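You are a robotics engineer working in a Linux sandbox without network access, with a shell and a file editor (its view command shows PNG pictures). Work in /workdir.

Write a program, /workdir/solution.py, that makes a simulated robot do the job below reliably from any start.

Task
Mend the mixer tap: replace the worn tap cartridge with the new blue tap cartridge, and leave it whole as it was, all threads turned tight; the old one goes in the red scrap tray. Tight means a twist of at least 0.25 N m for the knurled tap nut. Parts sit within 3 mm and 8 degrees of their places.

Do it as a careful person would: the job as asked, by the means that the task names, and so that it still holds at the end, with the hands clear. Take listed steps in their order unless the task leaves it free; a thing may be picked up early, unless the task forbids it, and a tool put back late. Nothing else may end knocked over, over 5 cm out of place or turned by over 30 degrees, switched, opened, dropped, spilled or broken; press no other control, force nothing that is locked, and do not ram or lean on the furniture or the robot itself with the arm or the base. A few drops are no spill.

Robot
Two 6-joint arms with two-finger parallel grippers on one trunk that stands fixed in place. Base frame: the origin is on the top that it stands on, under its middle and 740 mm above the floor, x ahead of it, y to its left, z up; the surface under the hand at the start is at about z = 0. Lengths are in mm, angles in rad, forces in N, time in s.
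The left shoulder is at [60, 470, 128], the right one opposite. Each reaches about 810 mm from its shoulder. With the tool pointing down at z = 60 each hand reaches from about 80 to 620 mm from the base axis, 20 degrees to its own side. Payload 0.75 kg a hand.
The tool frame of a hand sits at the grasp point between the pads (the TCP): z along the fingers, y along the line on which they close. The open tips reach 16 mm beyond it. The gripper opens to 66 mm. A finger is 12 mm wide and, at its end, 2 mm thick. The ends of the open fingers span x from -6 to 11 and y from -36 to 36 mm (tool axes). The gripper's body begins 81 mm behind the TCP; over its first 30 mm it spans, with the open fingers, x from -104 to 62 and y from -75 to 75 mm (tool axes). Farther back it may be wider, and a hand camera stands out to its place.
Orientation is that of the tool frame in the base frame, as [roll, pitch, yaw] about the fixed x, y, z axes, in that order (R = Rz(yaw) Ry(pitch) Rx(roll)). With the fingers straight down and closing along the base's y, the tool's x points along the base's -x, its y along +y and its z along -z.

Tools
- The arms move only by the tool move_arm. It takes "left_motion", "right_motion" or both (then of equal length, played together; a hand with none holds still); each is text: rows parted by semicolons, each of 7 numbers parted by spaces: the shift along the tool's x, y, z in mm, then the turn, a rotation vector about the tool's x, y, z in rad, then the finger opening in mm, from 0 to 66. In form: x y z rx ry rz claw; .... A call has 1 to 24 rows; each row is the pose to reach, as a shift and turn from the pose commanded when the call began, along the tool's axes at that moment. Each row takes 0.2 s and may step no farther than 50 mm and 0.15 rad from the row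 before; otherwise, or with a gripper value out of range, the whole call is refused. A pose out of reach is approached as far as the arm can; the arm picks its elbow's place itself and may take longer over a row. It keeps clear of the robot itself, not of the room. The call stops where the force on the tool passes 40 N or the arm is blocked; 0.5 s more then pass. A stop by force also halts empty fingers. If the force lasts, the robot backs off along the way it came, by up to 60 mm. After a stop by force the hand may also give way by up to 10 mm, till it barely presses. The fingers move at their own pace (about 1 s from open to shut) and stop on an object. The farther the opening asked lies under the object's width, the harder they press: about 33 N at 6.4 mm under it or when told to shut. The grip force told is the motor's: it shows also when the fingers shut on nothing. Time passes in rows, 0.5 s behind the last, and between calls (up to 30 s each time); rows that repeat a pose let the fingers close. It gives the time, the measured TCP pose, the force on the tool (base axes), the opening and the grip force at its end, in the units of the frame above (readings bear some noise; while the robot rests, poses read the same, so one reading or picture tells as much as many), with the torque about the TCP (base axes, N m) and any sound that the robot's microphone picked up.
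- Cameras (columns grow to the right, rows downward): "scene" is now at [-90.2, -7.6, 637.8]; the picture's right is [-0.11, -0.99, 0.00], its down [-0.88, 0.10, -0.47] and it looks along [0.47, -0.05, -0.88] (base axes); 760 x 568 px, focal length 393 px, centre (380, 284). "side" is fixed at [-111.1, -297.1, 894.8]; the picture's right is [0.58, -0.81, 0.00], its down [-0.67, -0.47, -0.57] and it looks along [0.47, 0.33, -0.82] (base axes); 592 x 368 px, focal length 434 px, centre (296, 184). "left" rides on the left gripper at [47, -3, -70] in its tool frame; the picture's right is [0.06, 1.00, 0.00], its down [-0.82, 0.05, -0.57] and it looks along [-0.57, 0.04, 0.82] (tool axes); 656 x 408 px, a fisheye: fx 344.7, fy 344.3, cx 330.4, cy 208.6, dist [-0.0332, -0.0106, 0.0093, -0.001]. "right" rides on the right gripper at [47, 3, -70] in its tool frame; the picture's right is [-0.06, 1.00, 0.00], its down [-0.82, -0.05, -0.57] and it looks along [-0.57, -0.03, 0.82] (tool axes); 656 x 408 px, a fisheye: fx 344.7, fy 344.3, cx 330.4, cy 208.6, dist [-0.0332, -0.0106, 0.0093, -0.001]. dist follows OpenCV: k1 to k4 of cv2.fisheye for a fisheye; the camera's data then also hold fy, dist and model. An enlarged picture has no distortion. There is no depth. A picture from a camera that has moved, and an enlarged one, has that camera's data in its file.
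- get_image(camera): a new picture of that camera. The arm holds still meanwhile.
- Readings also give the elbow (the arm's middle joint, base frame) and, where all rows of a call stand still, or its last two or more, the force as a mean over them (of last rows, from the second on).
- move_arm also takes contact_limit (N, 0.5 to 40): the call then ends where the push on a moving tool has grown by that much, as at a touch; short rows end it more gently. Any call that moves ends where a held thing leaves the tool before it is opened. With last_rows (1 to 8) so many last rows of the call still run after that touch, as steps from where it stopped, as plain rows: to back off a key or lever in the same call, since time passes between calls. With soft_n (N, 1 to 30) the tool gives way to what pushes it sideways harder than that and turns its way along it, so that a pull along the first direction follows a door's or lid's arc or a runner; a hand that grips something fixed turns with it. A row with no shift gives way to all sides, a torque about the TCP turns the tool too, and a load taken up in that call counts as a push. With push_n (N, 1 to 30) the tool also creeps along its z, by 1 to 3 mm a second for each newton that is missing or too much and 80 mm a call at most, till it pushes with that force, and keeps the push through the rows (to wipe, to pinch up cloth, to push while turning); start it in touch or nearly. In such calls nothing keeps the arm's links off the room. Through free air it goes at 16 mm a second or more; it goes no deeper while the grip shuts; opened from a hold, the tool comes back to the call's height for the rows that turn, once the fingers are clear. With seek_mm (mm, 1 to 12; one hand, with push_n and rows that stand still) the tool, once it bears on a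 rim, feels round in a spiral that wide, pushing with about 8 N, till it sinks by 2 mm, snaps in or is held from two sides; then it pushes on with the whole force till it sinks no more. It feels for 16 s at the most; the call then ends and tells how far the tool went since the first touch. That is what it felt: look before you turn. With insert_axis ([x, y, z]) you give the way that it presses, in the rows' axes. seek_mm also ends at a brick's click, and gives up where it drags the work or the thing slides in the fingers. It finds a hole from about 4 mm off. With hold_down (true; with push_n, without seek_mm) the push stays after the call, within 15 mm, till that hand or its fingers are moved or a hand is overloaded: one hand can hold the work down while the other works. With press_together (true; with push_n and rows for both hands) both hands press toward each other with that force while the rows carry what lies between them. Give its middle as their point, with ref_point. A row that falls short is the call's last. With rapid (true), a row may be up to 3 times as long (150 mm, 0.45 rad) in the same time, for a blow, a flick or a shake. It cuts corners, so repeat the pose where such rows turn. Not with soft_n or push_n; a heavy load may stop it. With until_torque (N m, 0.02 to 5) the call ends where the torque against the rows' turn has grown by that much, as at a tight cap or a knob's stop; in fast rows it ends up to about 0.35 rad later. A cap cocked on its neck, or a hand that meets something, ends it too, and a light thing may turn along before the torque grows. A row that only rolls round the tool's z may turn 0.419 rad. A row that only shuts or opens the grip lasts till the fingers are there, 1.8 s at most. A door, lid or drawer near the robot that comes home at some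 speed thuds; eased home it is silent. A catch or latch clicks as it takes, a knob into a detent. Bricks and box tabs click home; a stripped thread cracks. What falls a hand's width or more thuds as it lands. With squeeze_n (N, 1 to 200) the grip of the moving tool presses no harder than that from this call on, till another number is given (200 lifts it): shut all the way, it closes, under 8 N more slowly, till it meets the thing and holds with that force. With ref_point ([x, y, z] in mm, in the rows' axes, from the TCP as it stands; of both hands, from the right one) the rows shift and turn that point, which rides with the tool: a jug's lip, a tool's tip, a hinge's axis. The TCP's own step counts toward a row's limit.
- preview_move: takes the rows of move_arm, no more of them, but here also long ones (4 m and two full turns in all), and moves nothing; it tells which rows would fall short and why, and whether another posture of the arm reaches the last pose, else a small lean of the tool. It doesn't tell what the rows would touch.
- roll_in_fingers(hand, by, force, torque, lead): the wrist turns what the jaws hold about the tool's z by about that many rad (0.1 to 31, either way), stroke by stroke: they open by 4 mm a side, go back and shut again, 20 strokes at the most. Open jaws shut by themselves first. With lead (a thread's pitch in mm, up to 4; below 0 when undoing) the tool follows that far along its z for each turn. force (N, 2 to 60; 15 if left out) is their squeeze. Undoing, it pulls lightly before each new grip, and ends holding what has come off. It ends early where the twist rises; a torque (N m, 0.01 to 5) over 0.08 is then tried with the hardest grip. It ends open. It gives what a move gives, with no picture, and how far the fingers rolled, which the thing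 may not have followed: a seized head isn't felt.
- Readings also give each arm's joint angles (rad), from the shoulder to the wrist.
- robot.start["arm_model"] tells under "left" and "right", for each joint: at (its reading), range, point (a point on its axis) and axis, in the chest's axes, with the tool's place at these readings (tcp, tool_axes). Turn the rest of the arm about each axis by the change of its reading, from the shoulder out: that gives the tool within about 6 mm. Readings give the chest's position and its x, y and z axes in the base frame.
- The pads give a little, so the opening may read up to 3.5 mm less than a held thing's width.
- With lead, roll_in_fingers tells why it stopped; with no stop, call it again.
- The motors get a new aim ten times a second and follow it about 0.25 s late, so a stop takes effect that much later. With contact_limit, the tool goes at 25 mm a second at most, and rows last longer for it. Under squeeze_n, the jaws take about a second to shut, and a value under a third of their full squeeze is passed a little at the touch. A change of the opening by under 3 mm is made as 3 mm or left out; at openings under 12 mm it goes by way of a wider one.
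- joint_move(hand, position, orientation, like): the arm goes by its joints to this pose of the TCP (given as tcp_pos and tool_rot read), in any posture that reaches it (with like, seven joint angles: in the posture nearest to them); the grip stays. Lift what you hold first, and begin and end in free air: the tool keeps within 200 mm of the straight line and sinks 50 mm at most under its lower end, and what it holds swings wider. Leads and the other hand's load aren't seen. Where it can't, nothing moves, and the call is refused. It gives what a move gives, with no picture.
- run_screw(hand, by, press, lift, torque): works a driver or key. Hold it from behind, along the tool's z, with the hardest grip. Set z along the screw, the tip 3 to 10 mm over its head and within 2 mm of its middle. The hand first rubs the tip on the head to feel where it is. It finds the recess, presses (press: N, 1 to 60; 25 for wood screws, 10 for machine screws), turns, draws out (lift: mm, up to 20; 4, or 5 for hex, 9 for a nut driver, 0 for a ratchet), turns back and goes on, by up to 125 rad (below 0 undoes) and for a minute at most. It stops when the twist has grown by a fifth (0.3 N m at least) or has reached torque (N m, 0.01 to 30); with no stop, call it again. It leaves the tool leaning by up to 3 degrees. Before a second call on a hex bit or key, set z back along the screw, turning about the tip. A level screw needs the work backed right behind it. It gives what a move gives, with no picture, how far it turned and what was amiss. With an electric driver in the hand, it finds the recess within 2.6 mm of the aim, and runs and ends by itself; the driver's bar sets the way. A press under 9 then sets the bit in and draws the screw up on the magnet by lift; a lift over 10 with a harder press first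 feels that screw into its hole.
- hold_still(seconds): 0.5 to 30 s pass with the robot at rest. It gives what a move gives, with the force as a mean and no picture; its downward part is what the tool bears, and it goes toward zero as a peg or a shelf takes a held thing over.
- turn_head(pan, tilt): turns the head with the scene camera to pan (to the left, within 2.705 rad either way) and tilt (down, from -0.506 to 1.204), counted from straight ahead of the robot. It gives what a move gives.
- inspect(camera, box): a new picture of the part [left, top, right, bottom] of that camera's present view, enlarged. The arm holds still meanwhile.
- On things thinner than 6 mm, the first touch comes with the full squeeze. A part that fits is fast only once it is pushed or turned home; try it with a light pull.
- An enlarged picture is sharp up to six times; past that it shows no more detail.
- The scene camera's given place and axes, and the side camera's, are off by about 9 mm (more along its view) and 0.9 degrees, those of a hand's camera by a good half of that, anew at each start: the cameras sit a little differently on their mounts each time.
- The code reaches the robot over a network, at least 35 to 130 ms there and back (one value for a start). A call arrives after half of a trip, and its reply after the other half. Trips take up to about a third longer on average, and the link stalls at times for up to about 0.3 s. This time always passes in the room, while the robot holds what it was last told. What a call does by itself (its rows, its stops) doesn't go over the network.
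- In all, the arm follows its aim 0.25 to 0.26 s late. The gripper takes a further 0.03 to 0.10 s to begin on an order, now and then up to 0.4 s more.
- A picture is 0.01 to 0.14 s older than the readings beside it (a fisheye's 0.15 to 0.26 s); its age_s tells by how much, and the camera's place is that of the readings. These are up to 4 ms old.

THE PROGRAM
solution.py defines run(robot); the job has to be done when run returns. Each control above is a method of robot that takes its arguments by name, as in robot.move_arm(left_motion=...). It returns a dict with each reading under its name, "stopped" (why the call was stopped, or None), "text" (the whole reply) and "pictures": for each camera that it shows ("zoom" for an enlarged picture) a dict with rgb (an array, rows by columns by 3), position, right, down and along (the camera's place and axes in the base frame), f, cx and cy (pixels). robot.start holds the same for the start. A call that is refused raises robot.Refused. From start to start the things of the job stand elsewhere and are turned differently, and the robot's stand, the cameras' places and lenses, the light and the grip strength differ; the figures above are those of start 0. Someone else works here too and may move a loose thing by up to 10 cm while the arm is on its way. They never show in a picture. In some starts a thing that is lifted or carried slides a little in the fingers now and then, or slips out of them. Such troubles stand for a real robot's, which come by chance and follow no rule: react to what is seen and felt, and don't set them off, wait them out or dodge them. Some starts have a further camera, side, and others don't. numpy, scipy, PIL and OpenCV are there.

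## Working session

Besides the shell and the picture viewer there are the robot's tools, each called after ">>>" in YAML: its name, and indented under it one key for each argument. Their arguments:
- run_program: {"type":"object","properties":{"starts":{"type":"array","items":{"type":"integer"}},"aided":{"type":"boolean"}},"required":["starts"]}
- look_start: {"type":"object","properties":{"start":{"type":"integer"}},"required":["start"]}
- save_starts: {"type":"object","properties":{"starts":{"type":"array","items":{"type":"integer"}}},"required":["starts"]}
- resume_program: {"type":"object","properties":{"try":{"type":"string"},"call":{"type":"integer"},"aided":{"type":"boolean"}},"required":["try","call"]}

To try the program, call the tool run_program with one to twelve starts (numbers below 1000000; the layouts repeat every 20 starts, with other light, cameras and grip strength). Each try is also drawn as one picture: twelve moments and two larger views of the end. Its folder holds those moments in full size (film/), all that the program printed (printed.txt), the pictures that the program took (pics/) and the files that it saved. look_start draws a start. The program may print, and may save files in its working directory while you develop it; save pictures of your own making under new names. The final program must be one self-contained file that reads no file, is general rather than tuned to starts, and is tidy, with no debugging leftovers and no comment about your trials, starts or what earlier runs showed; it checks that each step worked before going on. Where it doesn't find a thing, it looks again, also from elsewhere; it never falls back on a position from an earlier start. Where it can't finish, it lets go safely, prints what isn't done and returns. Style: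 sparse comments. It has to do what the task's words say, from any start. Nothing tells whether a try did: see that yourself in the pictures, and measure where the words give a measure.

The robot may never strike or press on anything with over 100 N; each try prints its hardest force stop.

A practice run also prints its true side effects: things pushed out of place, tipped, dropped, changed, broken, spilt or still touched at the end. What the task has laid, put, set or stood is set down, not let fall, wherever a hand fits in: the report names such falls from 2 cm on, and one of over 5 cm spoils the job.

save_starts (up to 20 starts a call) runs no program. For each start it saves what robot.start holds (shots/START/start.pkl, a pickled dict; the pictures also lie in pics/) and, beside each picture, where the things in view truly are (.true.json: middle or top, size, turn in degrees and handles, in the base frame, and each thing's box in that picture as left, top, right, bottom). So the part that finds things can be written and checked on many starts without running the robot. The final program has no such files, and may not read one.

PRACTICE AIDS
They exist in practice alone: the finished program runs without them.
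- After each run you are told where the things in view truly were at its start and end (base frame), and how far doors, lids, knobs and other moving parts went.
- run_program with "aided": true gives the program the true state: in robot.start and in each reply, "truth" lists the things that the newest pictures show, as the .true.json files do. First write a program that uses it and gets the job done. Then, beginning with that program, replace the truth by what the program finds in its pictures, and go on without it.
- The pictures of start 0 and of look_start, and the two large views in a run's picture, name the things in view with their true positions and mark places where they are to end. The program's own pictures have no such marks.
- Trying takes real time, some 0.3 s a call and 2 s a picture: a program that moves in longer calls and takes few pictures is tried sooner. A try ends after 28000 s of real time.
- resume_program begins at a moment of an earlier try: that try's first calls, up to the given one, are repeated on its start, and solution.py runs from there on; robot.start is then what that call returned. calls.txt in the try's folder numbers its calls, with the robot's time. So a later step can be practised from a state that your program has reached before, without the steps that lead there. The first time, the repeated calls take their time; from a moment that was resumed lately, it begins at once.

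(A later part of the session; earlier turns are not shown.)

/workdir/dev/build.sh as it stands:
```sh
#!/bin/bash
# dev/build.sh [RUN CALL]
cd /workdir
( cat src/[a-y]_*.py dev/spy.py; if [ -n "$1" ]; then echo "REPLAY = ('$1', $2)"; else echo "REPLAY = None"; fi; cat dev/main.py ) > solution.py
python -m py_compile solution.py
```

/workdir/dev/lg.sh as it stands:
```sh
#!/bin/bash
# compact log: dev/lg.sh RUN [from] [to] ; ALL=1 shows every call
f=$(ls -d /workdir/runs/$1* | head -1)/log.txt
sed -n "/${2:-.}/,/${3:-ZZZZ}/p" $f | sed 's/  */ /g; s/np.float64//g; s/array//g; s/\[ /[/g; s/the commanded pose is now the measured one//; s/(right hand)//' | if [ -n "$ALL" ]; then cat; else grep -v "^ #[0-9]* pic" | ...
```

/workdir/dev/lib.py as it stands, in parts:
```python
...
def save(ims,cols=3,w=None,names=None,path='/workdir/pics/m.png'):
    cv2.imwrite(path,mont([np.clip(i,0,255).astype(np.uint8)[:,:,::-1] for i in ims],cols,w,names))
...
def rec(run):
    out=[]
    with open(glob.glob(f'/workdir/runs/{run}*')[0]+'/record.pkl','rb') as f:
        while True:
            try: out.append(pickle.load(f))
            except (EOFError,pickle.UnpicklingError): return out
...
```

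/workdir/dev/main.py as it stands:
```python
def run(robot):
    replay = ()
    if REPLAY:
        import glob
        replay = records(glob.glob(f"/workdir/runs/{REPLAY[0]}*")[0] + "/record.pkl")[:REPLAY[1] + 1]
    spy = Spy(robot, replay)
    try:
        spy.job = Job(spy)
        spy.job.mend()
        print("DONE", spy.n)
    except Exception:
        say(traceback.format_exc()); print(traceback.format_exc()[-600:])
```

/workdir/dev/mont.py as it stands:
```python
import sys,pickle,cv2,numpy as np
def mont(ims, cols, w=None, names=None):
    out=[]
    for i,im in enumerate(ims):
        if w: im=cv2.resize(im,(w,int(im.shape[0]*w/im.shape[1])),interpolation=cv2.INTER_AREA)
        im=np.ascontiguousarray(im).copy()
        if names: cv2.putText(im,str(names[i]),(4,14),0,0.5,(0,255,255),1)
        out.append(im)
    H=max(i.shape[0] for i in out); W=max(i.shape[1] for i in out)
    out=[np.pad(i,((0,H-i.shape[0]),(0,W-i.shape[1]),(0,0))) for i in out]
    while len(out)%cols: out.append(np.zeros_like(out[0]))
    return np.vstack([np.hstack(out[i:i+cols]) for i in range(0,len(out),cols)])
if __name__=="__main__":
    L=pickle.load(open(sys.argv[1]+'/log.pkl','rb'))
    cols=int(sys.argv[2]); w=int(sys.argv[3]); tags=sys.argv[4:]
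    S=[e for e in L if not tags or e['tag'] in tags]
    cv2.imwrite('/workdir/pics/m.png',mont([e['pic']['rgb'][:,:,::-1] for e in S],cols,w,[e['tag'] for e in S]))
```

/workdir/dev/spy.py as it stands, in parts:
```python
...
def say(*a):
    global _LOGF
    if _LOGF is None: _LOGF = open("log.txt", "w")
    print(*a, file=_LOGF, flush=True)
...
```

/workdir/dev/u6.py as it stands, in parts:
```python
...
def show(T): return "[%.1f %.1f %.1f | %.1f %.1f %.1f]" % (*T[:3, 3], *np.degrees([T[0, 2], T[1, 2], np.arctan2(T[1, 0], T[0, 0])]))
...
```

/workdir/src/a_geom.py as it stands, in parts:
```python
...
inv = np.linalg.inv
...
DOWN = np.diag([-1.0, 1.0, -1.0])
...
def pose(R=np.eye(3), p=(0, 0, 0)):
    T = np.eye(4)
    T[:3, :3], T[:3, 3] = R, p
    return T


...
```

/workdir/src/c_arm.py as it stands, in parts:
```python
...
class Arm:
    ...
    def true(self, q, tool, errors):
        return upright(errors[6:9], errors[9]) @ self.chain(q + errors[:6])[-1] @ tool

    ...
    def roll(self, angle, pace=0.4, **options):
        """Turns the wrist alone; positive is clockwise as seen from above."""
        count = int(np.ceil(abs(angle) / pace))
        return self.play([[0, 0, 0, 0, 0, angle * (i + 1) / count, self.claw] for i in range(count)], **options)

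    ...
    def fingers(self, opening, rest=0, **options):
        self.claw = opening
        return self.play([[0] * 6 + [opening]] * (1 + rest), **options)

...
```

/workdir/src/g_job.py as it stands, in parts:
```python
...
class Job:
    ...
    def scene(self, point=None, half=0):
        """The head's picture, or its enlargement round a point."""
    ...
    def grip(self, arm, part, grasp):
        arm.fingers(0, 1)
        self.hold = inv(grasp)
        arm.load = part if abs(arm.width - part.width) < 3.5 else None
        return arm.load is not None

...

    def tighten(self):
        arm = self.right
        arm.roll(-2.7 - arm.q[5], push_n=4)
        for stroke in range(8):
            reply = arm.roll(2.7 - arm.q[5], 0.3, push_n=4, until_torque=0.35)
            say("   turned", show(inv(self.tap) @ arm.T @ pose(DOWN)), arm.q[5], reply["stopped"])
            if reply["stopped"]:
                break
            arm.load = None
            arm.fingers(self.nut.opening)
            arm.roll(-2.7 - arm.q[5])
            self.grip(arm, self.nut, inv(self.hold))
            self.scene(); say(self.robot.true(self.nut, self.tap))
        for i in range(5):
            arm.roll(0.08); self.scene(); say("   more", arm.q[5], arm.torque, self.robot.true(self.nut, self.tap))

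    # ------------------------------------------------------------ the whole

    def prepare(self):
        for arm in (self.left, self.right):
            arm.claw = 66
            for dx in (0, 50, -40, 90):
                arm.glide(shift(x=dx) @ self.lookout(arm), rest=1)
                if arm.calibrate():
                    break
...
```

```bash
cd /workdir && W=220 dev/lg.sh 012_start1 | grep -v "^ sight" | sed -n '1,/PUT ON nut/p' | cut -c1-200; ALL=1 W=260 dev/lg.sh 012_start1 "PUT ON nut" | grep -v " pic " | tail -42 | head -24; ls runs/012_start5/pics
```

```text
tap candidates [((0.49), '[291.2 -107.1 -0.1 | 1.0 0.6 -0.3]'), ((0.12), '[276.2 -101.2 41.3 | 0.2 0.5 89.8]'), ((0.22), '[291.2 -107.1 -0.1 | 1.0 0.6 179.7]'), ((0.12), '[276.2 -101.2 41.3 | 0.2 0.5 
 search blue cartridge [249.9 -251.9 -1.4 | -1.7 0.6 133.0] [0.65 0.68 0.66 0.75 0.75 0.75 0.57 0.7 0.55 0.55 0.67 0.54] TRUE c=251 -253 40 foot=0 yaw=132 tilt=0
TAKE OFF lever
 #24 t=27.0 r 7 [2.13 -0.53 -27.21 0. -0. -0.01 0. ] p=[302.0, -112.7, 211.3] w=31.2 g=28.2 F=[-0.8, -1.1, -3.4] T=[0.17, -0.06, 0.01] heard: pop
 in hand lever [0.9 0.0 0.7 | 1.0 -0.1 0.2] 0.62 at [0.6 -0.6 193.8 | 1.1 0.1 0.1] TRUE c=-34 0 205 foot=194 yaw=0 tilt=0
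 spot [104. -140. 0.] 105.45679473876953 57.00483116503676
 in hand lever [1.0 -0.0 0.4 | 1.4 -0.1 0.2] 0.59 at [-184.7 -30.0 29.0 | -0.2 -1.1 -0.0] TRUE c=-222 -26 39 foot=27 yaw=0 tilt=2
 down [105.5 -140.1 -0.1 | 0.1 -0.0 -0.4] TRUE c=68 -137 10 foot=-1 yaw=0 tilt=1
TAKE OFF dome
 in hand dome [0.3 -0.3 1.7 | 0.0 0.3 -0.0] 0.7 at [-0.7 -1.0 198.4 | 0.2 0.3 -0.3] TRUE c=-1 -1 229 foot=199 yaw=0 tilt=0
 spot [136. -40. 0.] 69.67799750330072 78.91500197646921
 in hand dome [0.2 -0.3 1.8 | 0.1 0.4 -0.0] 0.75 at [-153.4 69.4 29.4 | -0.8 -1.0 0.5] TRUE c=-154 73 59 foot=28 yaw=1 tilt=2
 down [136.3 -39.4 0.4 | 0.2 0.1 -0.7] TRUE c=136 -36 31 foot=0 yaw=0 tilt=0
TAKE OFF ring
 in hand ring [-0.4 -0.1 -1.2 | 0.1 0.0 -0.0] 0.8 at [0.2 -0.2 193.0 | 0.2 0.4 -0.2] TRUE c=0 0 198 foot=193 yaw=0 tilt=1
 spot [364. -396. 0.] 124.66357421875 89.55928824779689
 in hand ring [-0.3 -0.0 -1.3 | -0.3 -0.1 0.0] 0.81 at [77.4 -285.5 23.3 | -0.8 -1.1 0.4] TRUE c=70 -290 30 foot=25 yaw=1 tilt=1
 down [363.7 -395.6 -1.4 | -0.1 -0.0 0.1] TRUE c=357 -400 5 foot=0 yaw=1 tilt=1
TAKE OFF nut
 pulled 12.61843613883849 [0.4 0.4 -3.9]
 in hand nut [3.2 -0.2 1.3 | -1.8 -0.5 0.1] 0.78 at [3.6 -0.4 194.6 | -1.6 -0.2 -0.2] TRUE c=3 0 209 foot=194 yaw=-72 tilt=2
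 spot [-52. -176. 0.] 70.30078887939453 104.99827383752279
 in hand nut [3.8 -0.3 1.3 | -2.8 -0.5 0.0] 0.89 at [-337.2 -66.3 27.1 | -2.3 -1.7 0.3] TRUE c=-342 -58 41 foot=26 yaw=-67 tilt=3
 down [-53.1 -175.3 -0.5 | 0.1 -0.4 -0.6] TRUE c=-57 -168 14 foot=0 yaw=-67 tilt=0
TAKE OFF worn cartridge
 in hand worn cartridge [0.5 -0.1 -2.0 | 0.0 0.0 -0.2] 0.68 at [0.3 -0.9 139.7 | 0.1 0.2 -0.1] TRUE c=-2 -1 180 foot=140 yaw=0 tilt=0
 spot [180. 56. 0.] 66.36279296875 177.06019311852214
 in hand worn cartridge [0.7 -0.2 -1.6 | -0.3 0.1 -0.4] 0.66 at [-108.3 162.6 18.4 | -0.6 0.7 -0.3] TRUE c=-108 166 58 foot=18 yaw=0 tilt=0
 down [181.4 56.4 0.8 | -0.3 -0.1 -0.6] TRUE c=181 59 40 foot=0 yaw=0 tilt=0
SCRAP
 grasp left [0.0 0.0 0.0 | 0.0 0.0 0.0] 30 48.25489876087357
 on table worn cartridge [197.0 53.1 -2.0 | -3.6 1.6 -2.8] 0.69 TRUE c=181 59 40 foot=0 yaw=0 tilt=0
 on table worn cartridge [183.9 55.8 -0.6 | -0.7 0.3 -0.7] 0.72 TRUE c=181 59 40 foot=0 yaw=0 tilt=0
 on table worn cartridge [184.5 56.2 -1.2 | -0.8 0.2 -0.7] 0.71 TRUE c=181 59 40 foot=0 yaw=0 tilt=0
 in hand worn cartridge [0.8 0.2 -1.3 | 0.1 -0.1 -0.2] 0.61 at [-108.1 167.7 17.1 | -0.3 -1.2 -0.5] TRUE c=-110 170 59 foot=18 yaw=0 tilt=1
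 tray [261.92 226.8 10. ] [256. 232. 0.] 64.0
 in hand worn cartridge [1.0 0.1 -1.6 | -0.0 0.0 -0.1] 0.67 at [-36.2 338.0 23.7 | -0.0 0.3 0.1] TRUE c=-38 341 64 foot=23 yaw=1 tilt=1
 down [256.7 231.3 4.3 | -0.4 -0.1 -0.4] TRUE c=253 234 44 foot=4 yaw=0 tilt=0
PUT ON blue cartridge
 grasp right [0.0 0.0 0.0 | 0.0 0.0 0.0] 30 30.21971941878334
 on table blue cartridge [249.2 -250.1 -0.2 | 1.5 -0.6 130.6] 0.85 TRUE c=251 -253 40 foot=0 yaw=132 tilt=0
 on table blue cartridge [249.8 -250.3 -1.7 | 1.8 -0.9 131.0] 0.89 TRUE c=251 -253 40 foot=0 yaw=132 tilt=0
 on table blue cartridge [251.0 -250.1 -1.3 | 2.0 -0.9 130.8] 0.83 TRUE c=251 -253 40 foot=0 yaw=132 tilt=0
 in hand blue cartridge [0.7 0.1 2.1 | -0.4 -0.1 -0.4] 0.71 at [-42.8 -146.9 20.7 | 3.1 -0.2 130.3] TRUE c=-43 -149 62 foot=21 yaw=131 tilt=1
 in hand blue cartridge [0.7 0.1 2.6 | -0.6 -0.1 -0.2] 0.69 at [-1.0 0.6 141.5 | -0.0 0.4 0.2] TRUE c=-4 1 181 foot=141 yaw=0 tilt=1
 in hand blue cartridge [0.3 0.1 1.7 | 0.1 -0.1 -0.3] 0.7 at [0.1 -0.6 135.5 | 0.7 0.4 -0.1] TRUE c=-2 0 176 foot=135 yaw=0 tilt=1
 lined up [-0.2 0.3 30.4 | 0.1 0.2 0.1]
 pressed [0.4 0.1 3.2 | -0.3 -0.1 0.1] [4. 5.9 0.4]
 pressed [1.1 1.4 -0.4 | -1.1 -1.3 0.4] [1.6 0.8 13.4]
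 pressed [1.3 1.7 -0.4 | -1.2 -1.4 0.4] [1. 0.9 14.5]
 in hand blue cartridge [-0.3 -0.6 1.5 | 0.8 0.3 0.2] 0.55 at [0.4 0.8 99.2 | -0.5 -0.9 0.9] TRUE c=-2 0 140 foot=100 yaw=1 tilt=1
 SEATED blue cartridge [0.3 0.1 1.5 | -0.3 0.5 -0.1] 0.6593406593406593 TRUE c=-2 1 140 foot=100 yaw=1 tilt=0
PUT ON nut
 #256 t=357.8 r 1 [-0.33 0.35 2.53 0. 0. 0. 0. ] p=[301.1, -111.7, 208.0] w=48.5 g=27.4 F=[3.3, 5.1, 0.9] T=[-0.14, 0.04, -0.01] 
 #257 t=359.4 r 5 [-2.6 0.41 33.96 0. 0. 0.01 0. ] p=[301.5, -110.9, 179.8] w=48.5 g=27.6 F=[1.9, 3.0, 1.2] T=[-0.18, 0.07, 0.02] 
 #258 t=360.4 r 2 [-0.64 -0.68 12.84 0.01 0.01 -0. 0. ] p=[299.7, -112.0, 170.4] w=48.5 g=27.7 F=[0.9, 0.7, 1.8] T=[-0.2, 0.09, 0.03] 
 #259 t=361.2 r 1 [-2.03 0.57 7.32 0.01 0. -0. 0. ] p=[300.0, -111.0, 163.0] w=48.5 g=27.8 F=[0.3, 0.4, 2.1] T=[-0.19, 0.06, 0.06] 
 #260 t=362.0 r 1 [-1.38 -0.47 1.94 0. -0. 0.01 0. ] p=[300.6, -111.0, 160.8] w=48.5 g=27.0 F=[0.2, 0.7, 1.1] T=[-0.11, 0.17, 0.0] 
 sight jump [-0.52 -0.44 0.19] tool [0.0 0.3 158.2 | -0.0 -0.2 0.2]
 in hand nut [-0.7 -0.2 -0.1 | 0.1 0.1 0.0] 0.72 at [-1.2 0.2 138.0 | 0.1 -0.1 0.2] TRUE c=-1 0 152 foot=138 yaw=-66 tilt=0
 #262 t=363.2 r 1 [-1.3 -0.09 1.96 0. -0. 0. 0. ] p=[301.6, -110.8, 158.3] w=48.5 g=28.1 F=[0.9, 0.6, 1.3] T=[-0.14, 0.16, 0.04] 
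 #263 t=364.0 r 1 [-0.32 -0.37 1.57 0. -0. -0. 0. ] p=[302.2, -111.9, 156.9] w=48.5 g=27.4 F=[-0.2, 0.8, 1.5] T=[-0.12, 0.14, -0.03] 
 #264 t=364.8 r 1 [0.39 0.7 1.19 -0. -0. -0. 0. ] p=[302.7, -111.8, 155.9] w=48.5 g=27.5 F=[0.5, 0.5, 1.4] T=[-0.11, 0.16, -0.03] 
 #265 t=365.6 r 1 [0.98 0.51 0.29 0. -0. -0. 0. ] p=[302.6, -111.9, 155.6] w=48.5 g=28.0 F=[0.6, -0.2, 1.3] T=[-0.15, 0.16, 0.03] 
 #266 t=366.4 r 1 [0.89 0.62 -0.02 0. -0. -0. 0. ] p=[302.2, -111.7, 154.4] w=48.5 g=27.7 F=[-1.0, -1.0, 0.7] T=[-0.05, 0.08, -0.02] 
 #267 t=367.2 r 1 [0.53 0.46 -1.3 -0. -0. -0. 0. ] p=[300.8, -110.1, 153.7] w=48.5 g=27.5 F=[-0.6, 0.0, -0.1] T=[-0.08, 0.11, 0.03] 
 #268 t=368.0 r 1 [-0.93 -1.03 -2.11 -0.01 0.01 0.01 0. ] p=[301.5, -111.0, 153.6] w=48.5 g=27.2 F=[-2.4, -1.8, -1.3] T=[0.13, -0.14, 0.01] 
 lined up [-0.3 0.1 13.9 | -0.1 0.3 0.2]
 #269 t=369.8 r 6 [0. 0. 0. 0. 0. 0. 0.] {'push_n': 6, 'insert_axis': ([-0.08, 0.02, 1. ])} p=[301.7, -111.4, 143.8] w=48.2 g=27.3 F=[-1.0, -2.0, 14.0] T=[-0.39, 0.06, 0.0] 
 pressed [-0.0 -0.0 4.2 | -0.2 -0.4 -0.1] [-1. -2. 14.]
 #270 t=371.6 r 6 [0. 0. 0. 0. 0. 0. 0.] {'push_n': 6, 'insert_axis': ([-0.08, 0. , 1. ])} p=[301.7, -111.4, 143.8] w=48.2 g=27.4 F=[-1.5, -2.0, 7.8] T=[-0.33, 0.05, 0.0] 
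 pressed [-0.0 -0.0 4.2 | -0.2 -0.5 -0.1] [-1.5 -2. 7.8]
 sight jump [0.01 0.18 0.05] tool [1.1 0.1 141.4 | -0.4 -0.5 0.0]
 in hand nut [-0.6 -0.2 -0.1 | 0.5 0.4 0.0] 0.68 at [0.0 0.1 121.2 | 0.2 -0.1 0.0] TRUE c=0 0 135 foot=121 yaw=-65 tilt=0
 #272 t=374.8 r 10 [0. 0. 0. 0. 0. -3.72 0. ] {'push_n': 4} p=[336.7, -108.7, 141.7] w=0.0 g=8.7 F=[6.5, 3.8, 2.1] T=[-0.04, 0.1, -0.06] stopped in row 10 : the force on the tool passed its limit at 47 N (the readings are from after the stop); 
Traceback (most recent call last):
 File "solution.py", line 1206, in run
000_left.json
000_left.png
000_right.json
000_right.png
000_scene.json
000_scene.png
000_side.json
000_side.png
002_zoom.json
002_zoom.png
004_zoom.json
004_zoom.png
007_zoom.json
007_zoom.png
009_zoom.json
009_zoom.png
011_zoom.json
011_zoom.png
```

```bash
cd /workdir && cat > dev/u7.py <<'E'
exec(open('/workdir/dev/lib.py').read())
R=rec('012_start1')
for n in (270,272): print(R[n]['reply']['right_joint angles'],R[n]['reply']['right_tool_rot'])
print(R[272]['reply']['text'][-700:])
R=rec('012_start5'); ims=[]
for e in R[1:]:
    if e['name']=='inspect': ims.append(e['reply']['pictures']['zoom']['rgb'])
ims.append(cv2.imread('/workdir/runs/012_start5/film.png')[:,:,::-1][-500:,:700])
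save(ims,3,450)
E
python dev/u7.py
```

```text
[0.951, 0.302, 0.0, 1.449, 0.061, 1.435, 1.016] [-3.136, -0.073, 3.065]
[0.902, 0.314, 0.0, 1.436, 0.035, 1.339, -2.337] [-3.08, -0.01, 0.089]
right_tcp_pos: [336.7, -108.7, 141.7]
right_tool_rot: [-3.08, -0.01, 0.089]
right_wrist_force: [6.5, 3.8, 2.1]
right_wrist_torque: [-0.04, 0.1, -0.06]
right_grip_width: 0.0
right_grip_force: 8.7
right_joint angles: [0.902, 0.314, 0.0, 1.436, 0.035, 1.339, -2.337]
right_elbow: [153.1, -352.8, 395.1]
right joints allow a turn about the tool's z of: [5.411, -0.698]
chest position: [0.0, -0.0, 128.0]
chest axes: [[1.0, -0.0001, 0.0], [0.0001, 1.0, 0.0], [0.0, 0.0, 1.0]]
head pan, tilt: [-0.25, 1.101]
stops so far: 1, the hardest at 47 N
stopped in row 10 (right hand): the force on the tool passed its limit at 47 N (the readings are from after the stop); the commanded pose is now the measured one
```

View /workdir/pics/m.png

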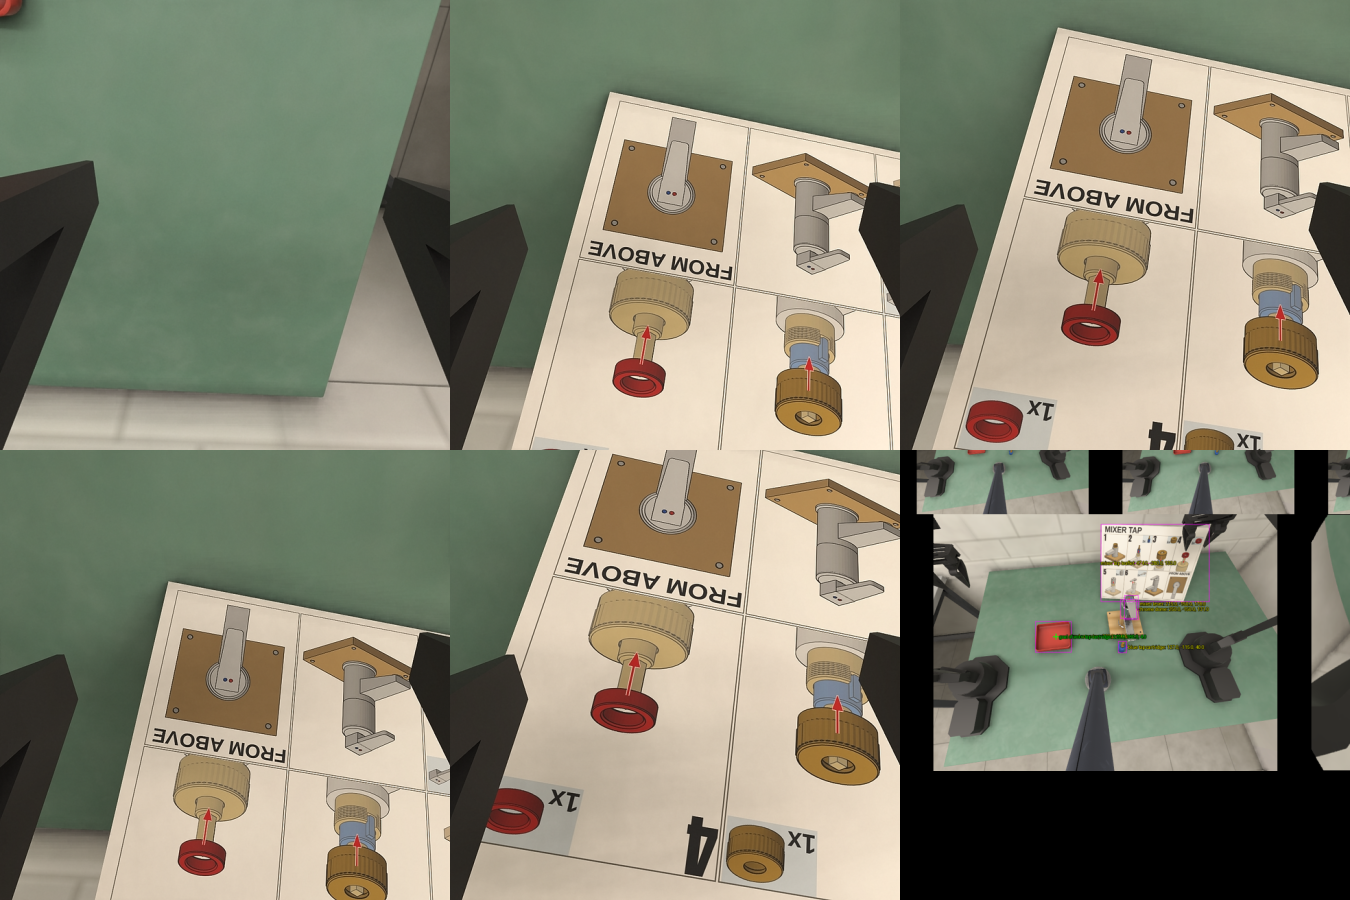

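```bash
cd /workdir && python - <<'E'
s=open('src/g_job.py').read()
a=s.index('    def tighten(self):'); b=s.index('    # ------------------------------------------------------------ the whole')
s=s[:a]+'''    def tighten(self):
        arm = self.right
        def tell(w):
            self.scene(); say("  ", w, show(inv(self.tap) @ arm.T @ pose(DOWN)), arm.q[5], arm.torque, self.robot.true(self.nut, self.tap))
        for i in range(3):
            arm.roll((-2.7 - arm.q[5]) / (3 - i), push_n=4); tell("back")
        for stroke in range(8):
            for i in range(2):
                reply = arm.roll((2.7 - arm.q[5]) / (2 - i), 0.3, push_n=4, until_torque=0.35)
                tell("turned")
                if reply["stopped"]:
                    break
            if reply["stopped"]:
                break
            arm.load = None
            arm.fingers(self.nut.opening)
            arm.roll(-2.7 - arm.q[5])
            self.grip(arm, self.nut, inv(self.hold))
            tell("regrip")
        for i in range(6):
            arm.roll(0.08); tell("more")

'''+s[b:]
open('src/g_job.py','w').write(s)
E
dev/build.sh 012_start1 271
```

```text
(no output)
```

>>> resume_program:
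  try: "runs/012_start1"
  call: 271
  aided: true

```text
start 1: the program ran to its end; ended at 392 s after 5 calls; force stops 1, the hardest at 40 N; side effects: bt nut is still touched; picture: runs/013_start1/film.png
truly, at the start (base frame, mm): blue tap cartridge middle [260.0, -246.0, 40.0], turned 42.0 degrees; chrome dome middle [300.0, -100.0, 131.0], turned -90.0 degrees; mixer lever middle [266.0, -100.0, 178.0], turned -90.0 degrees; red scrap tray top [270.0, 230.0, 4.0], turned -90.0 degrees; mixer tap leaflet middle [497.0, 7.0, 133.0], turned -94.0 degrees; red scrap tray middle [270.0, 230.0, 13.0], turned -90.0 degrees
truly, at the end (base frame, mm): blue tap cartridge middle [298.0, -99.0, 140.0], turned -89.0 degrees; knurled tap nut middle [300.0, -100.0, 135.0], turned 150.0 degrees; hot limit ring middle [366.0, -393.0, 5.0], turned -89.0 degrees; chrome dome middle [145.0, -29.0, 31.0], turned -90.0 degrees; mixer lever middle [75.0, -130.0, 7.0], turned -89.0 degrees; worn tap cartridge middle [262.0, 241.0, 44.0], turned -90.0 degrees; red scrap tray top [270.0, 230.0, 4.0], turned -90.0 degrees; mixer tap leaflet middle [497.0, 7.0, 133.0], turned -94.0 degrees; red scrap tray middle [270.0, 230.0, 13.0], turned -90.0 degrees
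)
    ~~~~~~~~~~~~^^
  File "solution.py", line 1096, in tighten
    arm.roll((-2.7 - arm.q[5]) / (3 - i), push_n=4); tell("back")
    ~~~~~~~~^^^^^^^^^^^^^^^^^^^^^^^^^^^^^^^^^^^^^^^
  File "solution.py", line 443, in roll
    return self.play([[0, 0, 0, 0, 0, angle * (i + 1) / count, self.claw] for i in range(count)], **options)
           ~~~~~~~~~^^^^^^^^^^^^^^^^^^^^^^^^^^^^^^^^^^^^^^^^^^^^^^^^^^^^^^^^^^^^^^^^^^^^^^^^^^^^^^^^^^^^^^^^
  File "solution.py", line 389, in play
    raise Lost(f"the {self.load.name} slipped out of the fingers")
<run_path>.Lost: the nut slipped out of the fingers
```

```bash
cd /workdir && ALL=1 W=300 dev/lg.sh 013_start1 "#270" "Traceback"| grep -v " pic "; ALL=1 W=200 dev/lg.sh 013_start1 "TAKE OFF nut" "pulled"| grep -v " pic " | tail -24 | head -12;  cat > dev/u7.py <<'E'
exec(open('/workdir/dev/lib.py').read())
R=rec('013_start1')
for n in (270,272,274,276): print(R[n]['reply']['right_joint angles'],R[n]['reply']['right_tool_rot'])
E
python dev/u7.py
```

```text
 #270 t=371.6 r 6 [0. 0. 0. 0. 0. 0. 0.] {'push_n': 6, 'insert_axis': ([-0.08, 0. , 1. ])} p=[301.7, -111.4, 143.8] w=48.2 g=27.4 F=[-1.5, -2.0, 7.8] T=[-0.33, 0.05, 0.0] 
 pressed [-0.0 -0.0 4.2 | -0.2 -0.5 -0.1] [-1.5 -2. 7.8]
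 sight jump [0.01 0.18 0.05] tool [1.1 0.1 141.4 | -0.4 -0.5 0.0]
 in hand nut [-0.6 -0.2 -0.1 | 0.5 0.4 0.0] 0.68 at [0.0 0.1 121.2 | 0.2 -0.1 0.0] TRUE c=0 0 135 foot=121 yaw=-65 tilt=0
 #272 t=388.9 r 4 [0. 0. 0. 0. 0. -1.24 0. ] {'push_n': 4} p=[299.7, -113.4, 141.7] w=48.7 g=27.2 F=[-7.9, -9.1, 0.3] T=[0.18, 0.13, -0.66] 
 back [-0.9 -2.1 139.0 | 0.5 0.1 66.7] -0.15 [0.18 0.13 -0.66] TRUE c=0 0 135 foot=121 yaw=-64 tilt=0
 #274 t=390.9 r 4 [0. 0. 0. 0. 0. -1.27 0. ] {'push_n': 4} p=[309.0, -118.3, 139.8] w=46.1 g=27.5 F=[0.9, -3.6, 2.0] T=[-0.4, 0.26, -0.44] 
 back [8.6 -6.8 137.3 | -0.3 -0.0 139.9] -1.445 [-0.4 0.26 -0.44] TRUE c=0 0 135 foot=121 yaw=-65 tilt=0
 #276 t=392.4 r 4 [0. 0. 0. 0. 0. -1.25 0. ] {'push_n': 4} p=[336.6, -115.8, 140.0] w=0.0 g=7.1 F=[3.7, -0.3, -1.2] T=[0.18, 0.04, 0.05] stopped in row 4 : the force on the tool passed its limit at 40 N (the readings are from after the stop); 
Traceback (most recent call last):
[0.951, 0.302, 0.0, 1.449, 0.061, 1.435, 1.016] [-3.136, -0.073, 3.065]
[0.948, 0.304, 0.0, 1.456, 0.066, 1.443, -0.15] [3.068, -0.049, -2.052]
[0.93, 0.304, 0.0, 1.461, 0.056, 1.429, -1.445] [3.084, 0.049, -0.778]
[0.894, 0.314, 0.0, 1.442, 0.033, 1.36, -2.143] [-3.103, 0.014, -0.112]
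```

```bash
cd /workdir && python - <<'E'
s=open('src/g_job.py').read()
s=s.replace('''        for i in range(3):
            arm.roll((-2.7 - arm.q[5]) / (3 - i), push_n=4); tell("back")
        for stroke in range(8):
            for i in range(2):
                reply = arm.roll((2.7 - arm.q[5]) / (2 - i), 0.3, push_n=4, until_torque=0.35)
''','''        for stroke in range(8):
            for i in range(2):
                reply = arm.roll((2.7 - arm.q[5]) / (2 - i), 0.25, until_torque=0.2)
''')
s=s.replace('''            arm.roll(0.08); tell("more")''','''            arm.roll(0.05); tell("more")''')
open('src/g_job.py','w').write(s)
E
dev/build.sh 012_start1 271
```

```text
(no output)
```

>>> resume_program:
  try: "runs/012_start1"
  call: 271
  aided: true

```text
start 1: the program ran to its end; ended at 584 s after 183 calls; force stops 0; side effects: none; picture: runs/014_start1/film.png
truly, at the start (base frame, mm): blue tap cartridge middle [260.0, -246.0, 40.0], turned 42.0 degrees; chrome dome middle [300.0, -100.0, 131.0], turned -90.0 degrees; mixer lever middle [266.0, -100.0, 178.0], turned -90.0 degrees; red scrap tray top [270.0, 230.0, 4.0], turned -90.0 degrees; mixer tap leaflet middle [497.0, 7.0, 133.0], turned -94.0 degrees; red scrap tray middle [270.0, 230.0, 13.0], turned -90.0 degrees
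truly, at the end (base frame, mm): blue tap cartridge middle [298.0, -99.0, 140.0], turned -89.0 degrees; knurled tap nut middle [300.0, -100.0, 130.0], turned -176.0 degrees; hot limit ring middle [300.0, -100.0, 148.0], turned -90.0 degrees; chrome dome middle [300.0, -101.0, 131.0], turned -90.0 degrees; mixer lever middle [266.0, -100.0, 178.0], turned -90.0 degrees; worn tap cartridge middle [262.0, 241.0, 44.0], turned -90.0 degrees; red scrap tray top [270.0, 230.0, 4.0], turned -90.0 degrees; red scrap tray middle [270.0, 230.0, 13.0], turned -90.0 degrees
DONE 454
```

```bash
cd /workdir && ALL=1 W=300 dev/lg.sh 014_start1 "#271" "PUT ON ring"| grep -v " pic " | grep -v "^ #.*0. 0. 0. 0. 0. [0-9.]* [0-9.]*\] p=" | cut -c1-290; W=220 dev/lg.sh 014_start1 "PUT ON ring" | grep -v "^ sight jump"
```

```text
 sight jump [0.01 0.18 0.05] tool [1.1 0.1 141.4 | -0.4 -0.5 0.0]
 in hand nut [-0.6 -0.2 -0.1 | 0.5 0.4 0.0] 0.68 at [0.0 0.1 121.2 | 0.2 -0.1 0.0] TRUE c=0 0 135 foot=121 yaw=-65 tilt=0
 #272 t=386.3 r 4 [0. 0. 0. 0. 0. 0.84 0. ] {'until_torque': 0.2} p=[301.6, -111.8, 143.0] w=48.0 g=26.0 F=[-0.6, -0.9, 8.8] T=[-0.44, 0.26, 0.07] 
 turned [1.0 -0.3 140.6 | -0.4 -0.3 -47.5] 1.847 [-0.44 0.26 0.07] TRUE c=0 0 135 foot=121 yaw=-110 tilt=0
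 #274 t=387.8 r 4 [0. 0. 0. 0. 0. 0.85 0. ] {'until_torque': 0.2} p=[300.9, -112.0, 142.8] w=48.0 g=26.8 F=[-2.1, -3.6, 8.8] T=[-0.18, -0.03, 0.07] 
 turned [0.2 -0.5 140.3 | -0.2 -0.2 -96.5] 2.7 [-0.18 -0.03 0.07] TRUE c=0 0 135 foot=121 yaw=-159 tilt=0
 #277 t=392.3 r 14 [0. 0. 0. 0. 0. -5.41 64. ] p=[301.9, -110.9, 139.3] w=63.8 g=0.0 F=[-1.9, -1.4, 0.3] T=[-0.06, 0.02, 0.01] 
 regrip [1.7 0.9 136.9 | -0.3 -0.3 -147.3] -2.695 [0.19 -0.19 -0.03] TRUE c=0 0 135 foot=121 yaw=-159 tilt=0
 #280 t=396.8 r 11 [0. 0. 0. 0. 0. 2.7 0. ] {'until_torque': 0.2} p=[299.2, -113.1, 138.9] w=48.2 g=26.3 F=[-3.8, -5.5, 1.7] T=[-0.12, 0.15, 0.04] 
 turned [-1.3 -1.7 136.3 | 0.2 0.4 58.9] -0.01 [-0.12 0.15 0.04] TRUE c=0 0 134 foot=120 yaw=51 tilt=0
 #282 t=399.7 r 11 [0. 0. 0. 0. 0. 2.71 0. ] {'until_torque': 0.2} p=[301.8, -108.7, 138.3] w=48.0 g=25.5 F=[-1.1, -0.1, -0.2] T=[0.24, -0.13, 0.03] 
 turned [1.0 2.9 135.9 | -0.3 -0.7 -96.4] 2.704 [0.24 -0.13 0.03] TRUE c=0 0 133 foot=120 yaw=-103 tilt=0
 #285 t=404.2 r 14 [0. 0. 0. 0. 0. -5.41 64. ] p=[302.6, -111.1, 137.5] w=64.1 g=0.1 F=[2.0, 2.2, 0.9] T=[-0.12, 0.01, 0.04] 
 regrip [1.3 0.8 134.9 | -0.3 -0.2 -147.0] -2.7 [-0.05 0.16 0. ] TRUE c=0 0 133 foot=120 yaw=-102 tilt=0
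 #288 t=408.6 r 11 [0. 0. 0. 0. 0. 2.7 0. ] {'until_torque': 0.2} p=[300.1, -112.3, 136.9] w=49.2 g=27.9 F=[0.3, 0.6, 5.3] T=[-0.22, 0.14, 0.03] 
 turned [-0.6 -0.8 134.3 | 0.0 0.3 58.6] -0.005 [-0.22 0.14 0.03] TRUE c=0 0 133 foot=119 yaw=103 tilt=0
 #290 t=411.6 r 11 [0. 0. 0. 0. 0. 2.71 0. ] {'until_torque': 0.2} p=[301.2, -110.2, 136.3] w=49.2 g=27.9 F=[0.4, 2.1, -0.6] T=[-0.16, -0.04, 0.06] 
 turned [0.5 1.3 133.8 | -0.1 -0.2 -96.0] 2.693 [-0.16 -0.04 0.06] TRUE c=0 0 132 foot=119 yaw=-51 tilt=0
 #293 t=416.1 r 14 [0. 0. 0. 0. 0. -5.4 64. ] p=[301.6, -111.1, 136.5] w=64.3 g=0.2 F=[-1.3, -0.8, -0.5] T=[0.09, 0.02, -0.04] 
 regrip [0.5 0.7 134.1 | -0.1 -0.0 -147.6] -2.688 [0.31 0.03 0.02] TRUE c=0 0 132 foot=119 yaw=-51 tilt=0
 #296 t=420.5 r 11 [0. 0. 0. 0. 0. 2.69 0. ] {'until_torque': 0.2} p=[301.0, -111.8, 136.4] w=48.2 g=27.8 F=[-0.9, -1.0, -1.0] T=[-0.03, -0.23, 0.04] 
 turned [0.4 -0.3 133.9 | -0.1 0.1 59.2] -0.012 [-0.03 -0.23 0.04] TRUE c=0 0 131 foot=118 yaw=154 tilt=0
 #298 t=423.4 r 11 [0. 0. 0. 0. 0. 2.71 0. ] {'until_torque': 0.2} p=[301.0, -110.5, 136.1] w=48.0 g=26.9 F=[-0.3, 0.6, 0.0] T=[-0.14, 0.08, 0.11] 
 turned [0.3 1.0 133.6 | -0.0 -0.0 -96.4] 2.7 [-0.14 0.08 0.11] TRUE c=0 0 131 foot=117 yaw=-3 tilt=0
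 #301 t=427.9 r 14 [0. 0. 0. 0. 0. -5.41 64. ] p=[301.8, -111.1, 136.0] w=63.8 g=0.1 F=[-0.3, 0.8, -1.2] T=[-0.04, -0.03, 0.05] 
 regrip [0.9 0.3 133.6 | 0.0 -0.1 -147.5] -2.691 [0.37 0.02 0. ] TRUE c=0 0 131 foot=117 yaw=-3 tilt=0
 #304 t=431.6 r 11 [0. 0. 0. 0. 0. 2.7 0. ] {'until_torque': 0.2} p=[300.9, -111.3, 136.1] w=47.8 g=27.1 F=[0.3, 2.4, 0.7] T=[-0.04, -0.14, -0.43] stopped in row 8 : the torque grew by the amount asked; 
 turned [0.3 0.2 133.5 | -0.0 0.0 130.5] -1.26 [-0.04 -0.14 -0.43] TRUE c=0 0 130 foot=117 yaw=-80 tilt=0
 #306 t=432.5 r 1 [0. 0. 0. 0. 0. 0.05 0. ] p=[301.0, -111.3, 136.1] w=47.8 g=26.9 F=[1.1, 3.4, 1.9] T=[-0.28, 0.34, 0.01] 
 more [0.4 0.2 133.5 | 0.1 -0.0 130.8] -1.265 [-0.28 0.34 0.01] TRUE c=0 0 130 foot=117 yaw=-80 tilt=0
 #308 t=433.4 r 1 [0. 0. 0. 0. 0. 0.05 0. ] p=[300.9, -111.3, 136.1] w=47.8 g=27.1 F=[2.9, 4.1, 1.9] T=[-0.31, 0.23, 0.44] 
 more [0.2 0.2 133.5 | 0.1 -0.1 130.7] -1.264 [-0.31 0.23 0.44] TRUE c=0 0 130 foot=117 yaw=-80 tilt=0
 #310 t=434.4 r 1 [0. 0. 0. 0. 0. 0.05 0. ] p=[300.8, -111.1, 136.1] w=47.8 g=27.1 F=[2.5, 3.1, -0.7] T=[-0.23, 0.26, 0.54] 
 more [0.1 0.4 133.6 | 0.1 -0.0 128.6] -1.227 [-0.23 0.26 0.54] TRUE c=0 0 130 foot=117 yaw=-82 tilt=0
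 #312 t=435.3 r 1 [0. 0. 0. 0. 0. 0.05 0. ] p=[300.7, -110.8, 136.0] w=47.8 g=27.1 F=[3.5, 2.2, -0.5] T=[-0.21, 0.25, 0.64] 
 more [0.0 0.7 133.5 | -0.1 0.1 126.2] -1.183 [-0.21 0.25 0.64] TRUE c=0 0 130 foot=117 yaw=-83 tilt=0
 #314 t=436.2 r 1 [0. 0. 0. 0. 0. 0.05 0. ] p=[300.8, -110.9, 136.0] w=47.8 g=27.0 F=[1.3, 0.0, 0.1] T=[-0.01, 0.11, 0.71] 
 more [0.1 0.7 133.5 | -0.2 0.1 123.8] -1.138 [-0.01 0.11 0.71] TRUE c=0 0 130 foot=117 yaw=-85 tilt=0
 #316 t=437.1 r 1 [0. 0. 0. 0. 0. 0.05 0. ] p=[301.2, -111.4, 136.0] w=48.0 g=27.5 F=[2.0, -0.8, 2.8] T=[0.05, 0.04, 0.7] 
 more [0.6 0.2 133.6 | -0.4 0.3 121.2] -1.093 [0.05 0.04 0.7 ] TRUE c=0 0 130 foot=117 yaw=-86 tilt=0
 #319 t=439.9 r 2 [0.76 -0.57 -0.28 0. 0.01 -0.08 66. ] p=[301.6, -112.1, 135.9] w=66.0 g=0.1 F=[-0.5, 0.6, -0.7] T=[0.08, -0.12, 0.02] 
 #320 t=441.7 r 6 [0. 0. 0. 0. 0. 2.1 66. ] p=[301.7, -112.7, 136.1] w=66.0 g=0.1 F=[-1.2, -1.8, -2.2] T=[0.03, -0.07, -0.01] 
 #321 t=444.3 r 10 [6.93 -0.98 -81.38 -0.01 -0. 0.01 66. ] p=[302.3, -111.3, 209.5] w=66.0 g=0.0 F=[1.7, 1.1, -3.5] T=[0.19, -0.06, 0.0] 
 sight jump [0.41 0.13 -0.6 ] tool [2.2 0.4 206.3 | -0.0 0.6 -0.5]
 SEATED nut [-0.2 0.0 1.7 | -0.7 0.2 0.9] 0.5510204081632653 TRUE c=0 0 130 foot=117 yaw=-86 tilt=0
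PUT ON ring
PUT ON ring
 grasp right [0.0 0.0 0.0 | 0.0 0.0 0.0] 44 9.0
 on table ring [363.4 -395.5 -1.0 | -0.2 -0.2 0.1] 0.69 TRUE c=357 -400 5 foot=0 yaw=1 tilt=0
 on table ring [363.5 -395.8 -1.4 | -0.2 -0.2 0.1] 0.79 TRUE c=357 -400 5 foot=0 yaw=1 tilt=0
 on table ring [363.9 -395.8 -1.9 | -0.2 -0.4 0.1] 0.85 TRUE c=357 -400 5 foot=0 yaw=1 tilt=0
 in hand ring [0.7 -0.1 -0.3 | -0.3 -0.0 -0.0] 0.82 at [70.4 -290.2 19.6 | 0.8 0.1 0.2] TRUE c=63 -295 26 foot=21 yaw=0 tilt=1
 in hand ring [0.7 -0.1 -0.4 | -0.1 -0.0 -0.0] 0.8 at [-0.4 -0.5 194.8 | 0.3 0.2 -0.2] TRUE c=-1 0 200 foot=195 yaw=0 tilt=0
 in hand ring [0.6 -0.1 -0.2 | 0.2 -0.0 -0.0] 0.83 at [0.5 -0.4 164.3 | 0.2 -0.1 -0.2] TRUE c=1 -1 168 foot=163 yaw=0 tilt=0
 lined up [-0.2 0.4 12.6 | 0.1 -0.0 0.2]
 pressed [0.1 0.7 2.3 | 0.0 -0.0 0.2] [-0.7 0.2 2.3]
 pressed [0.1 0.5 0.0 | 0.0 -0.1 0.4] [-1.7 -1.8 2.2]
 pressed [0.2 0.5 0.1 | 0.0 -0.1 0.4] [-1.2 -2. 3.1]
 in hand ring [0.8 -0.1 -0.4 | -0.2 -0.0 -0.0] 0.75 at [0.2 0.2 143.5 | -0.4 0.1 0.4] TRUE c=0 0 148 foot=144 yaw=0 tilt=0
 SEATED ring [0.3 0.4 0.5 | -0.3 0.1 -0.3] 0.7259615384615384 TRUE c=0 0 148 foot=144 yaw=0 tilt=0
PUT ON dome
 grasp right [0.0 0.0 0.0 | 0.0 0.0 0.0] 66 18.862440354869427
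 on table dome [136.6 -40.7 1.2 | -0.1 0.3 -0.7] 0.73 TRUE c=136 -36 31 foot=0 yaw=0 tilt=0
 on table dome [136.7 -40.0 0.5 | -0.1 0.2 -0.7] 0.73 TRUE c=136 -36 31 foot=0 yaw=0 tilt=0
 on table dome [136.6 -39.9 0.2 | -0.1 0.4 -0.7] 0.75 TRUE c=136 -36 31 foot=0 yaw=0 tilt=0
 in hand dome [0.2 -0.1 -0.4 | -0.0 0.1 -0.0] 0.58 at [-155.9 60.8 15.2 | 0.2 2.1 -0.6] TRUE c=-155 66 45 foot=14 yaw=0 tilt=2
 in hand dome [0.2 -0.3 -0.5 | -0.0 0.3 -0.0] 0.68 at [0.1 0.2 196.0 | 0.2 0.3 -0.3] TRUE c=0 0 226 foot=196 yaw=0 tilt=0
 in hand dome [0.3 -0.3 -0.5 | -0.1 0.3 -0.0] 0.66 at [-0.3 -0.8 152.9 | -0.3 -0.2 -0.1] TRUE c=-1 -1 184 foot=153 yaw=0 tilt=1
 lined up [0.3 -0.3 45.8 | 0.0 0.1 -0.3]
 pressed [0.2 0.2 31.8 | 0.2 0.1 -0.2] [-0.1 0.1 1.3]
 pressed [-0.1 0.1 14.5 | 0.2 0.1 0.0] [0.2 0.9 2.4]
 pressed [-0.0 -0.3 -0.2 | 0.2 0.1 0.3] [-0.7 0.3 9.6]
 pressed [-0.0 -0.3 -0.2 | 0.2 0.1 0.3] [0.4 0.3 7.2]
 in hand dome [0.4 -0.4 -0.5 | -0.1 0.4 -0.0] 0.6 at [-0.2 -0.6 100.0 | 0.1 0.2 0.3] TRUE c=0 0 131 foot=100 yaw=0 tilt=0
 SEATED dome [-0.4 -0.4 0.3 | 0.3 -0.1 -0.3] 0.8123249299719888 TRUE c=0 0 131 foot=100 yaw=0 tilt=0
PUT ON lever
 grasp right [0.0 0.0 0.0 | 0.0 0.0 0.0] 48 10.728356688837781
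 on table lever [105.0 -142.3 1.7 | -11.1 0.8 -0.4] 0.67 TRUE c=66 -137 7 foot=-13 yaw=1 tilt=11
 on table lever [105.2 -141.8 3.3 | -10.6 1.4 -0.8] 0.62 TRUE c=66 -137 7 foot=-13 yaw=1 tilt=11
 on table lever [105.3 -140.7 2.7 | -9.7 1.2 -0.7] 0.6 TRUE c=66 -137 7 foot=-13 yaw=1 tilt=11
 in hand lever [-0.3 -0.3 0.4 | 0.3 0.2 0.2] 0.56 at [-185.3 -35.9 26.4 | -9.5 2.2 0.1] TRUE c=-223 -31 31 foot=11 yaw=1 tilt=11
 in hand lever [-0.3 -0.2 0.4 | 0.2 0.1 0.5] 0.66 at [0.0 -0.0 195.1 | 0.0 0.1 0.4] TRUE c=-35 0 204 foot=192 yaw=1 tilt=2
 in hand lever [-0.3 -0.3 0.4 | 0.2 0.1 0.4] 0.65 at [-0.5 0.4 188.8 | -0.2 0.1 -0.1] TRUE c=-36 1 198 foot=186 yaw=0 tilt=2
 lined up [-0.4 0.2 16.2 | -0.2 0.1 -0.0]
 #447 t=573.0 r 6 [0. 0. 0. 0. 0. 0. 0.] {'push_n': 18, 'insert_axis': ([-0.07, 0.02, 1. ])} p=[302.4, -111.5, 185.8] w=31.2 g=27.8 F=[-1.5, -3.2, 16.3] T=[-0.26, 0.12, 0.05] heard: snap
 pressed [0.3 -0.1 -0.2 | -1.0 -1.2 0.1] [-1.5 -3.2 16.3]
 pressed [0.5 -0.0 -0.7 | -1.1 -1.4 0.3] [-1.5 -2.6 20. ]
 in hand lever [0.6 -0.5 0.1 | 1.3 0.7 0.5] 0.56 at [1.5 -0.4 165.9 | 0.1 -0.7 0.5] TRUE c=-34 0 178 foot=167 yaw=0 tilt=0
 SEATED lever [-0.4 -0.4 0.9 | 1.8 -0.1 0.2] 0.6673866090712743 TRUE c=-34 0 178 foot=167 yaw=0 tilt=0
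```

View /workdir/runs/014_start1/film.png

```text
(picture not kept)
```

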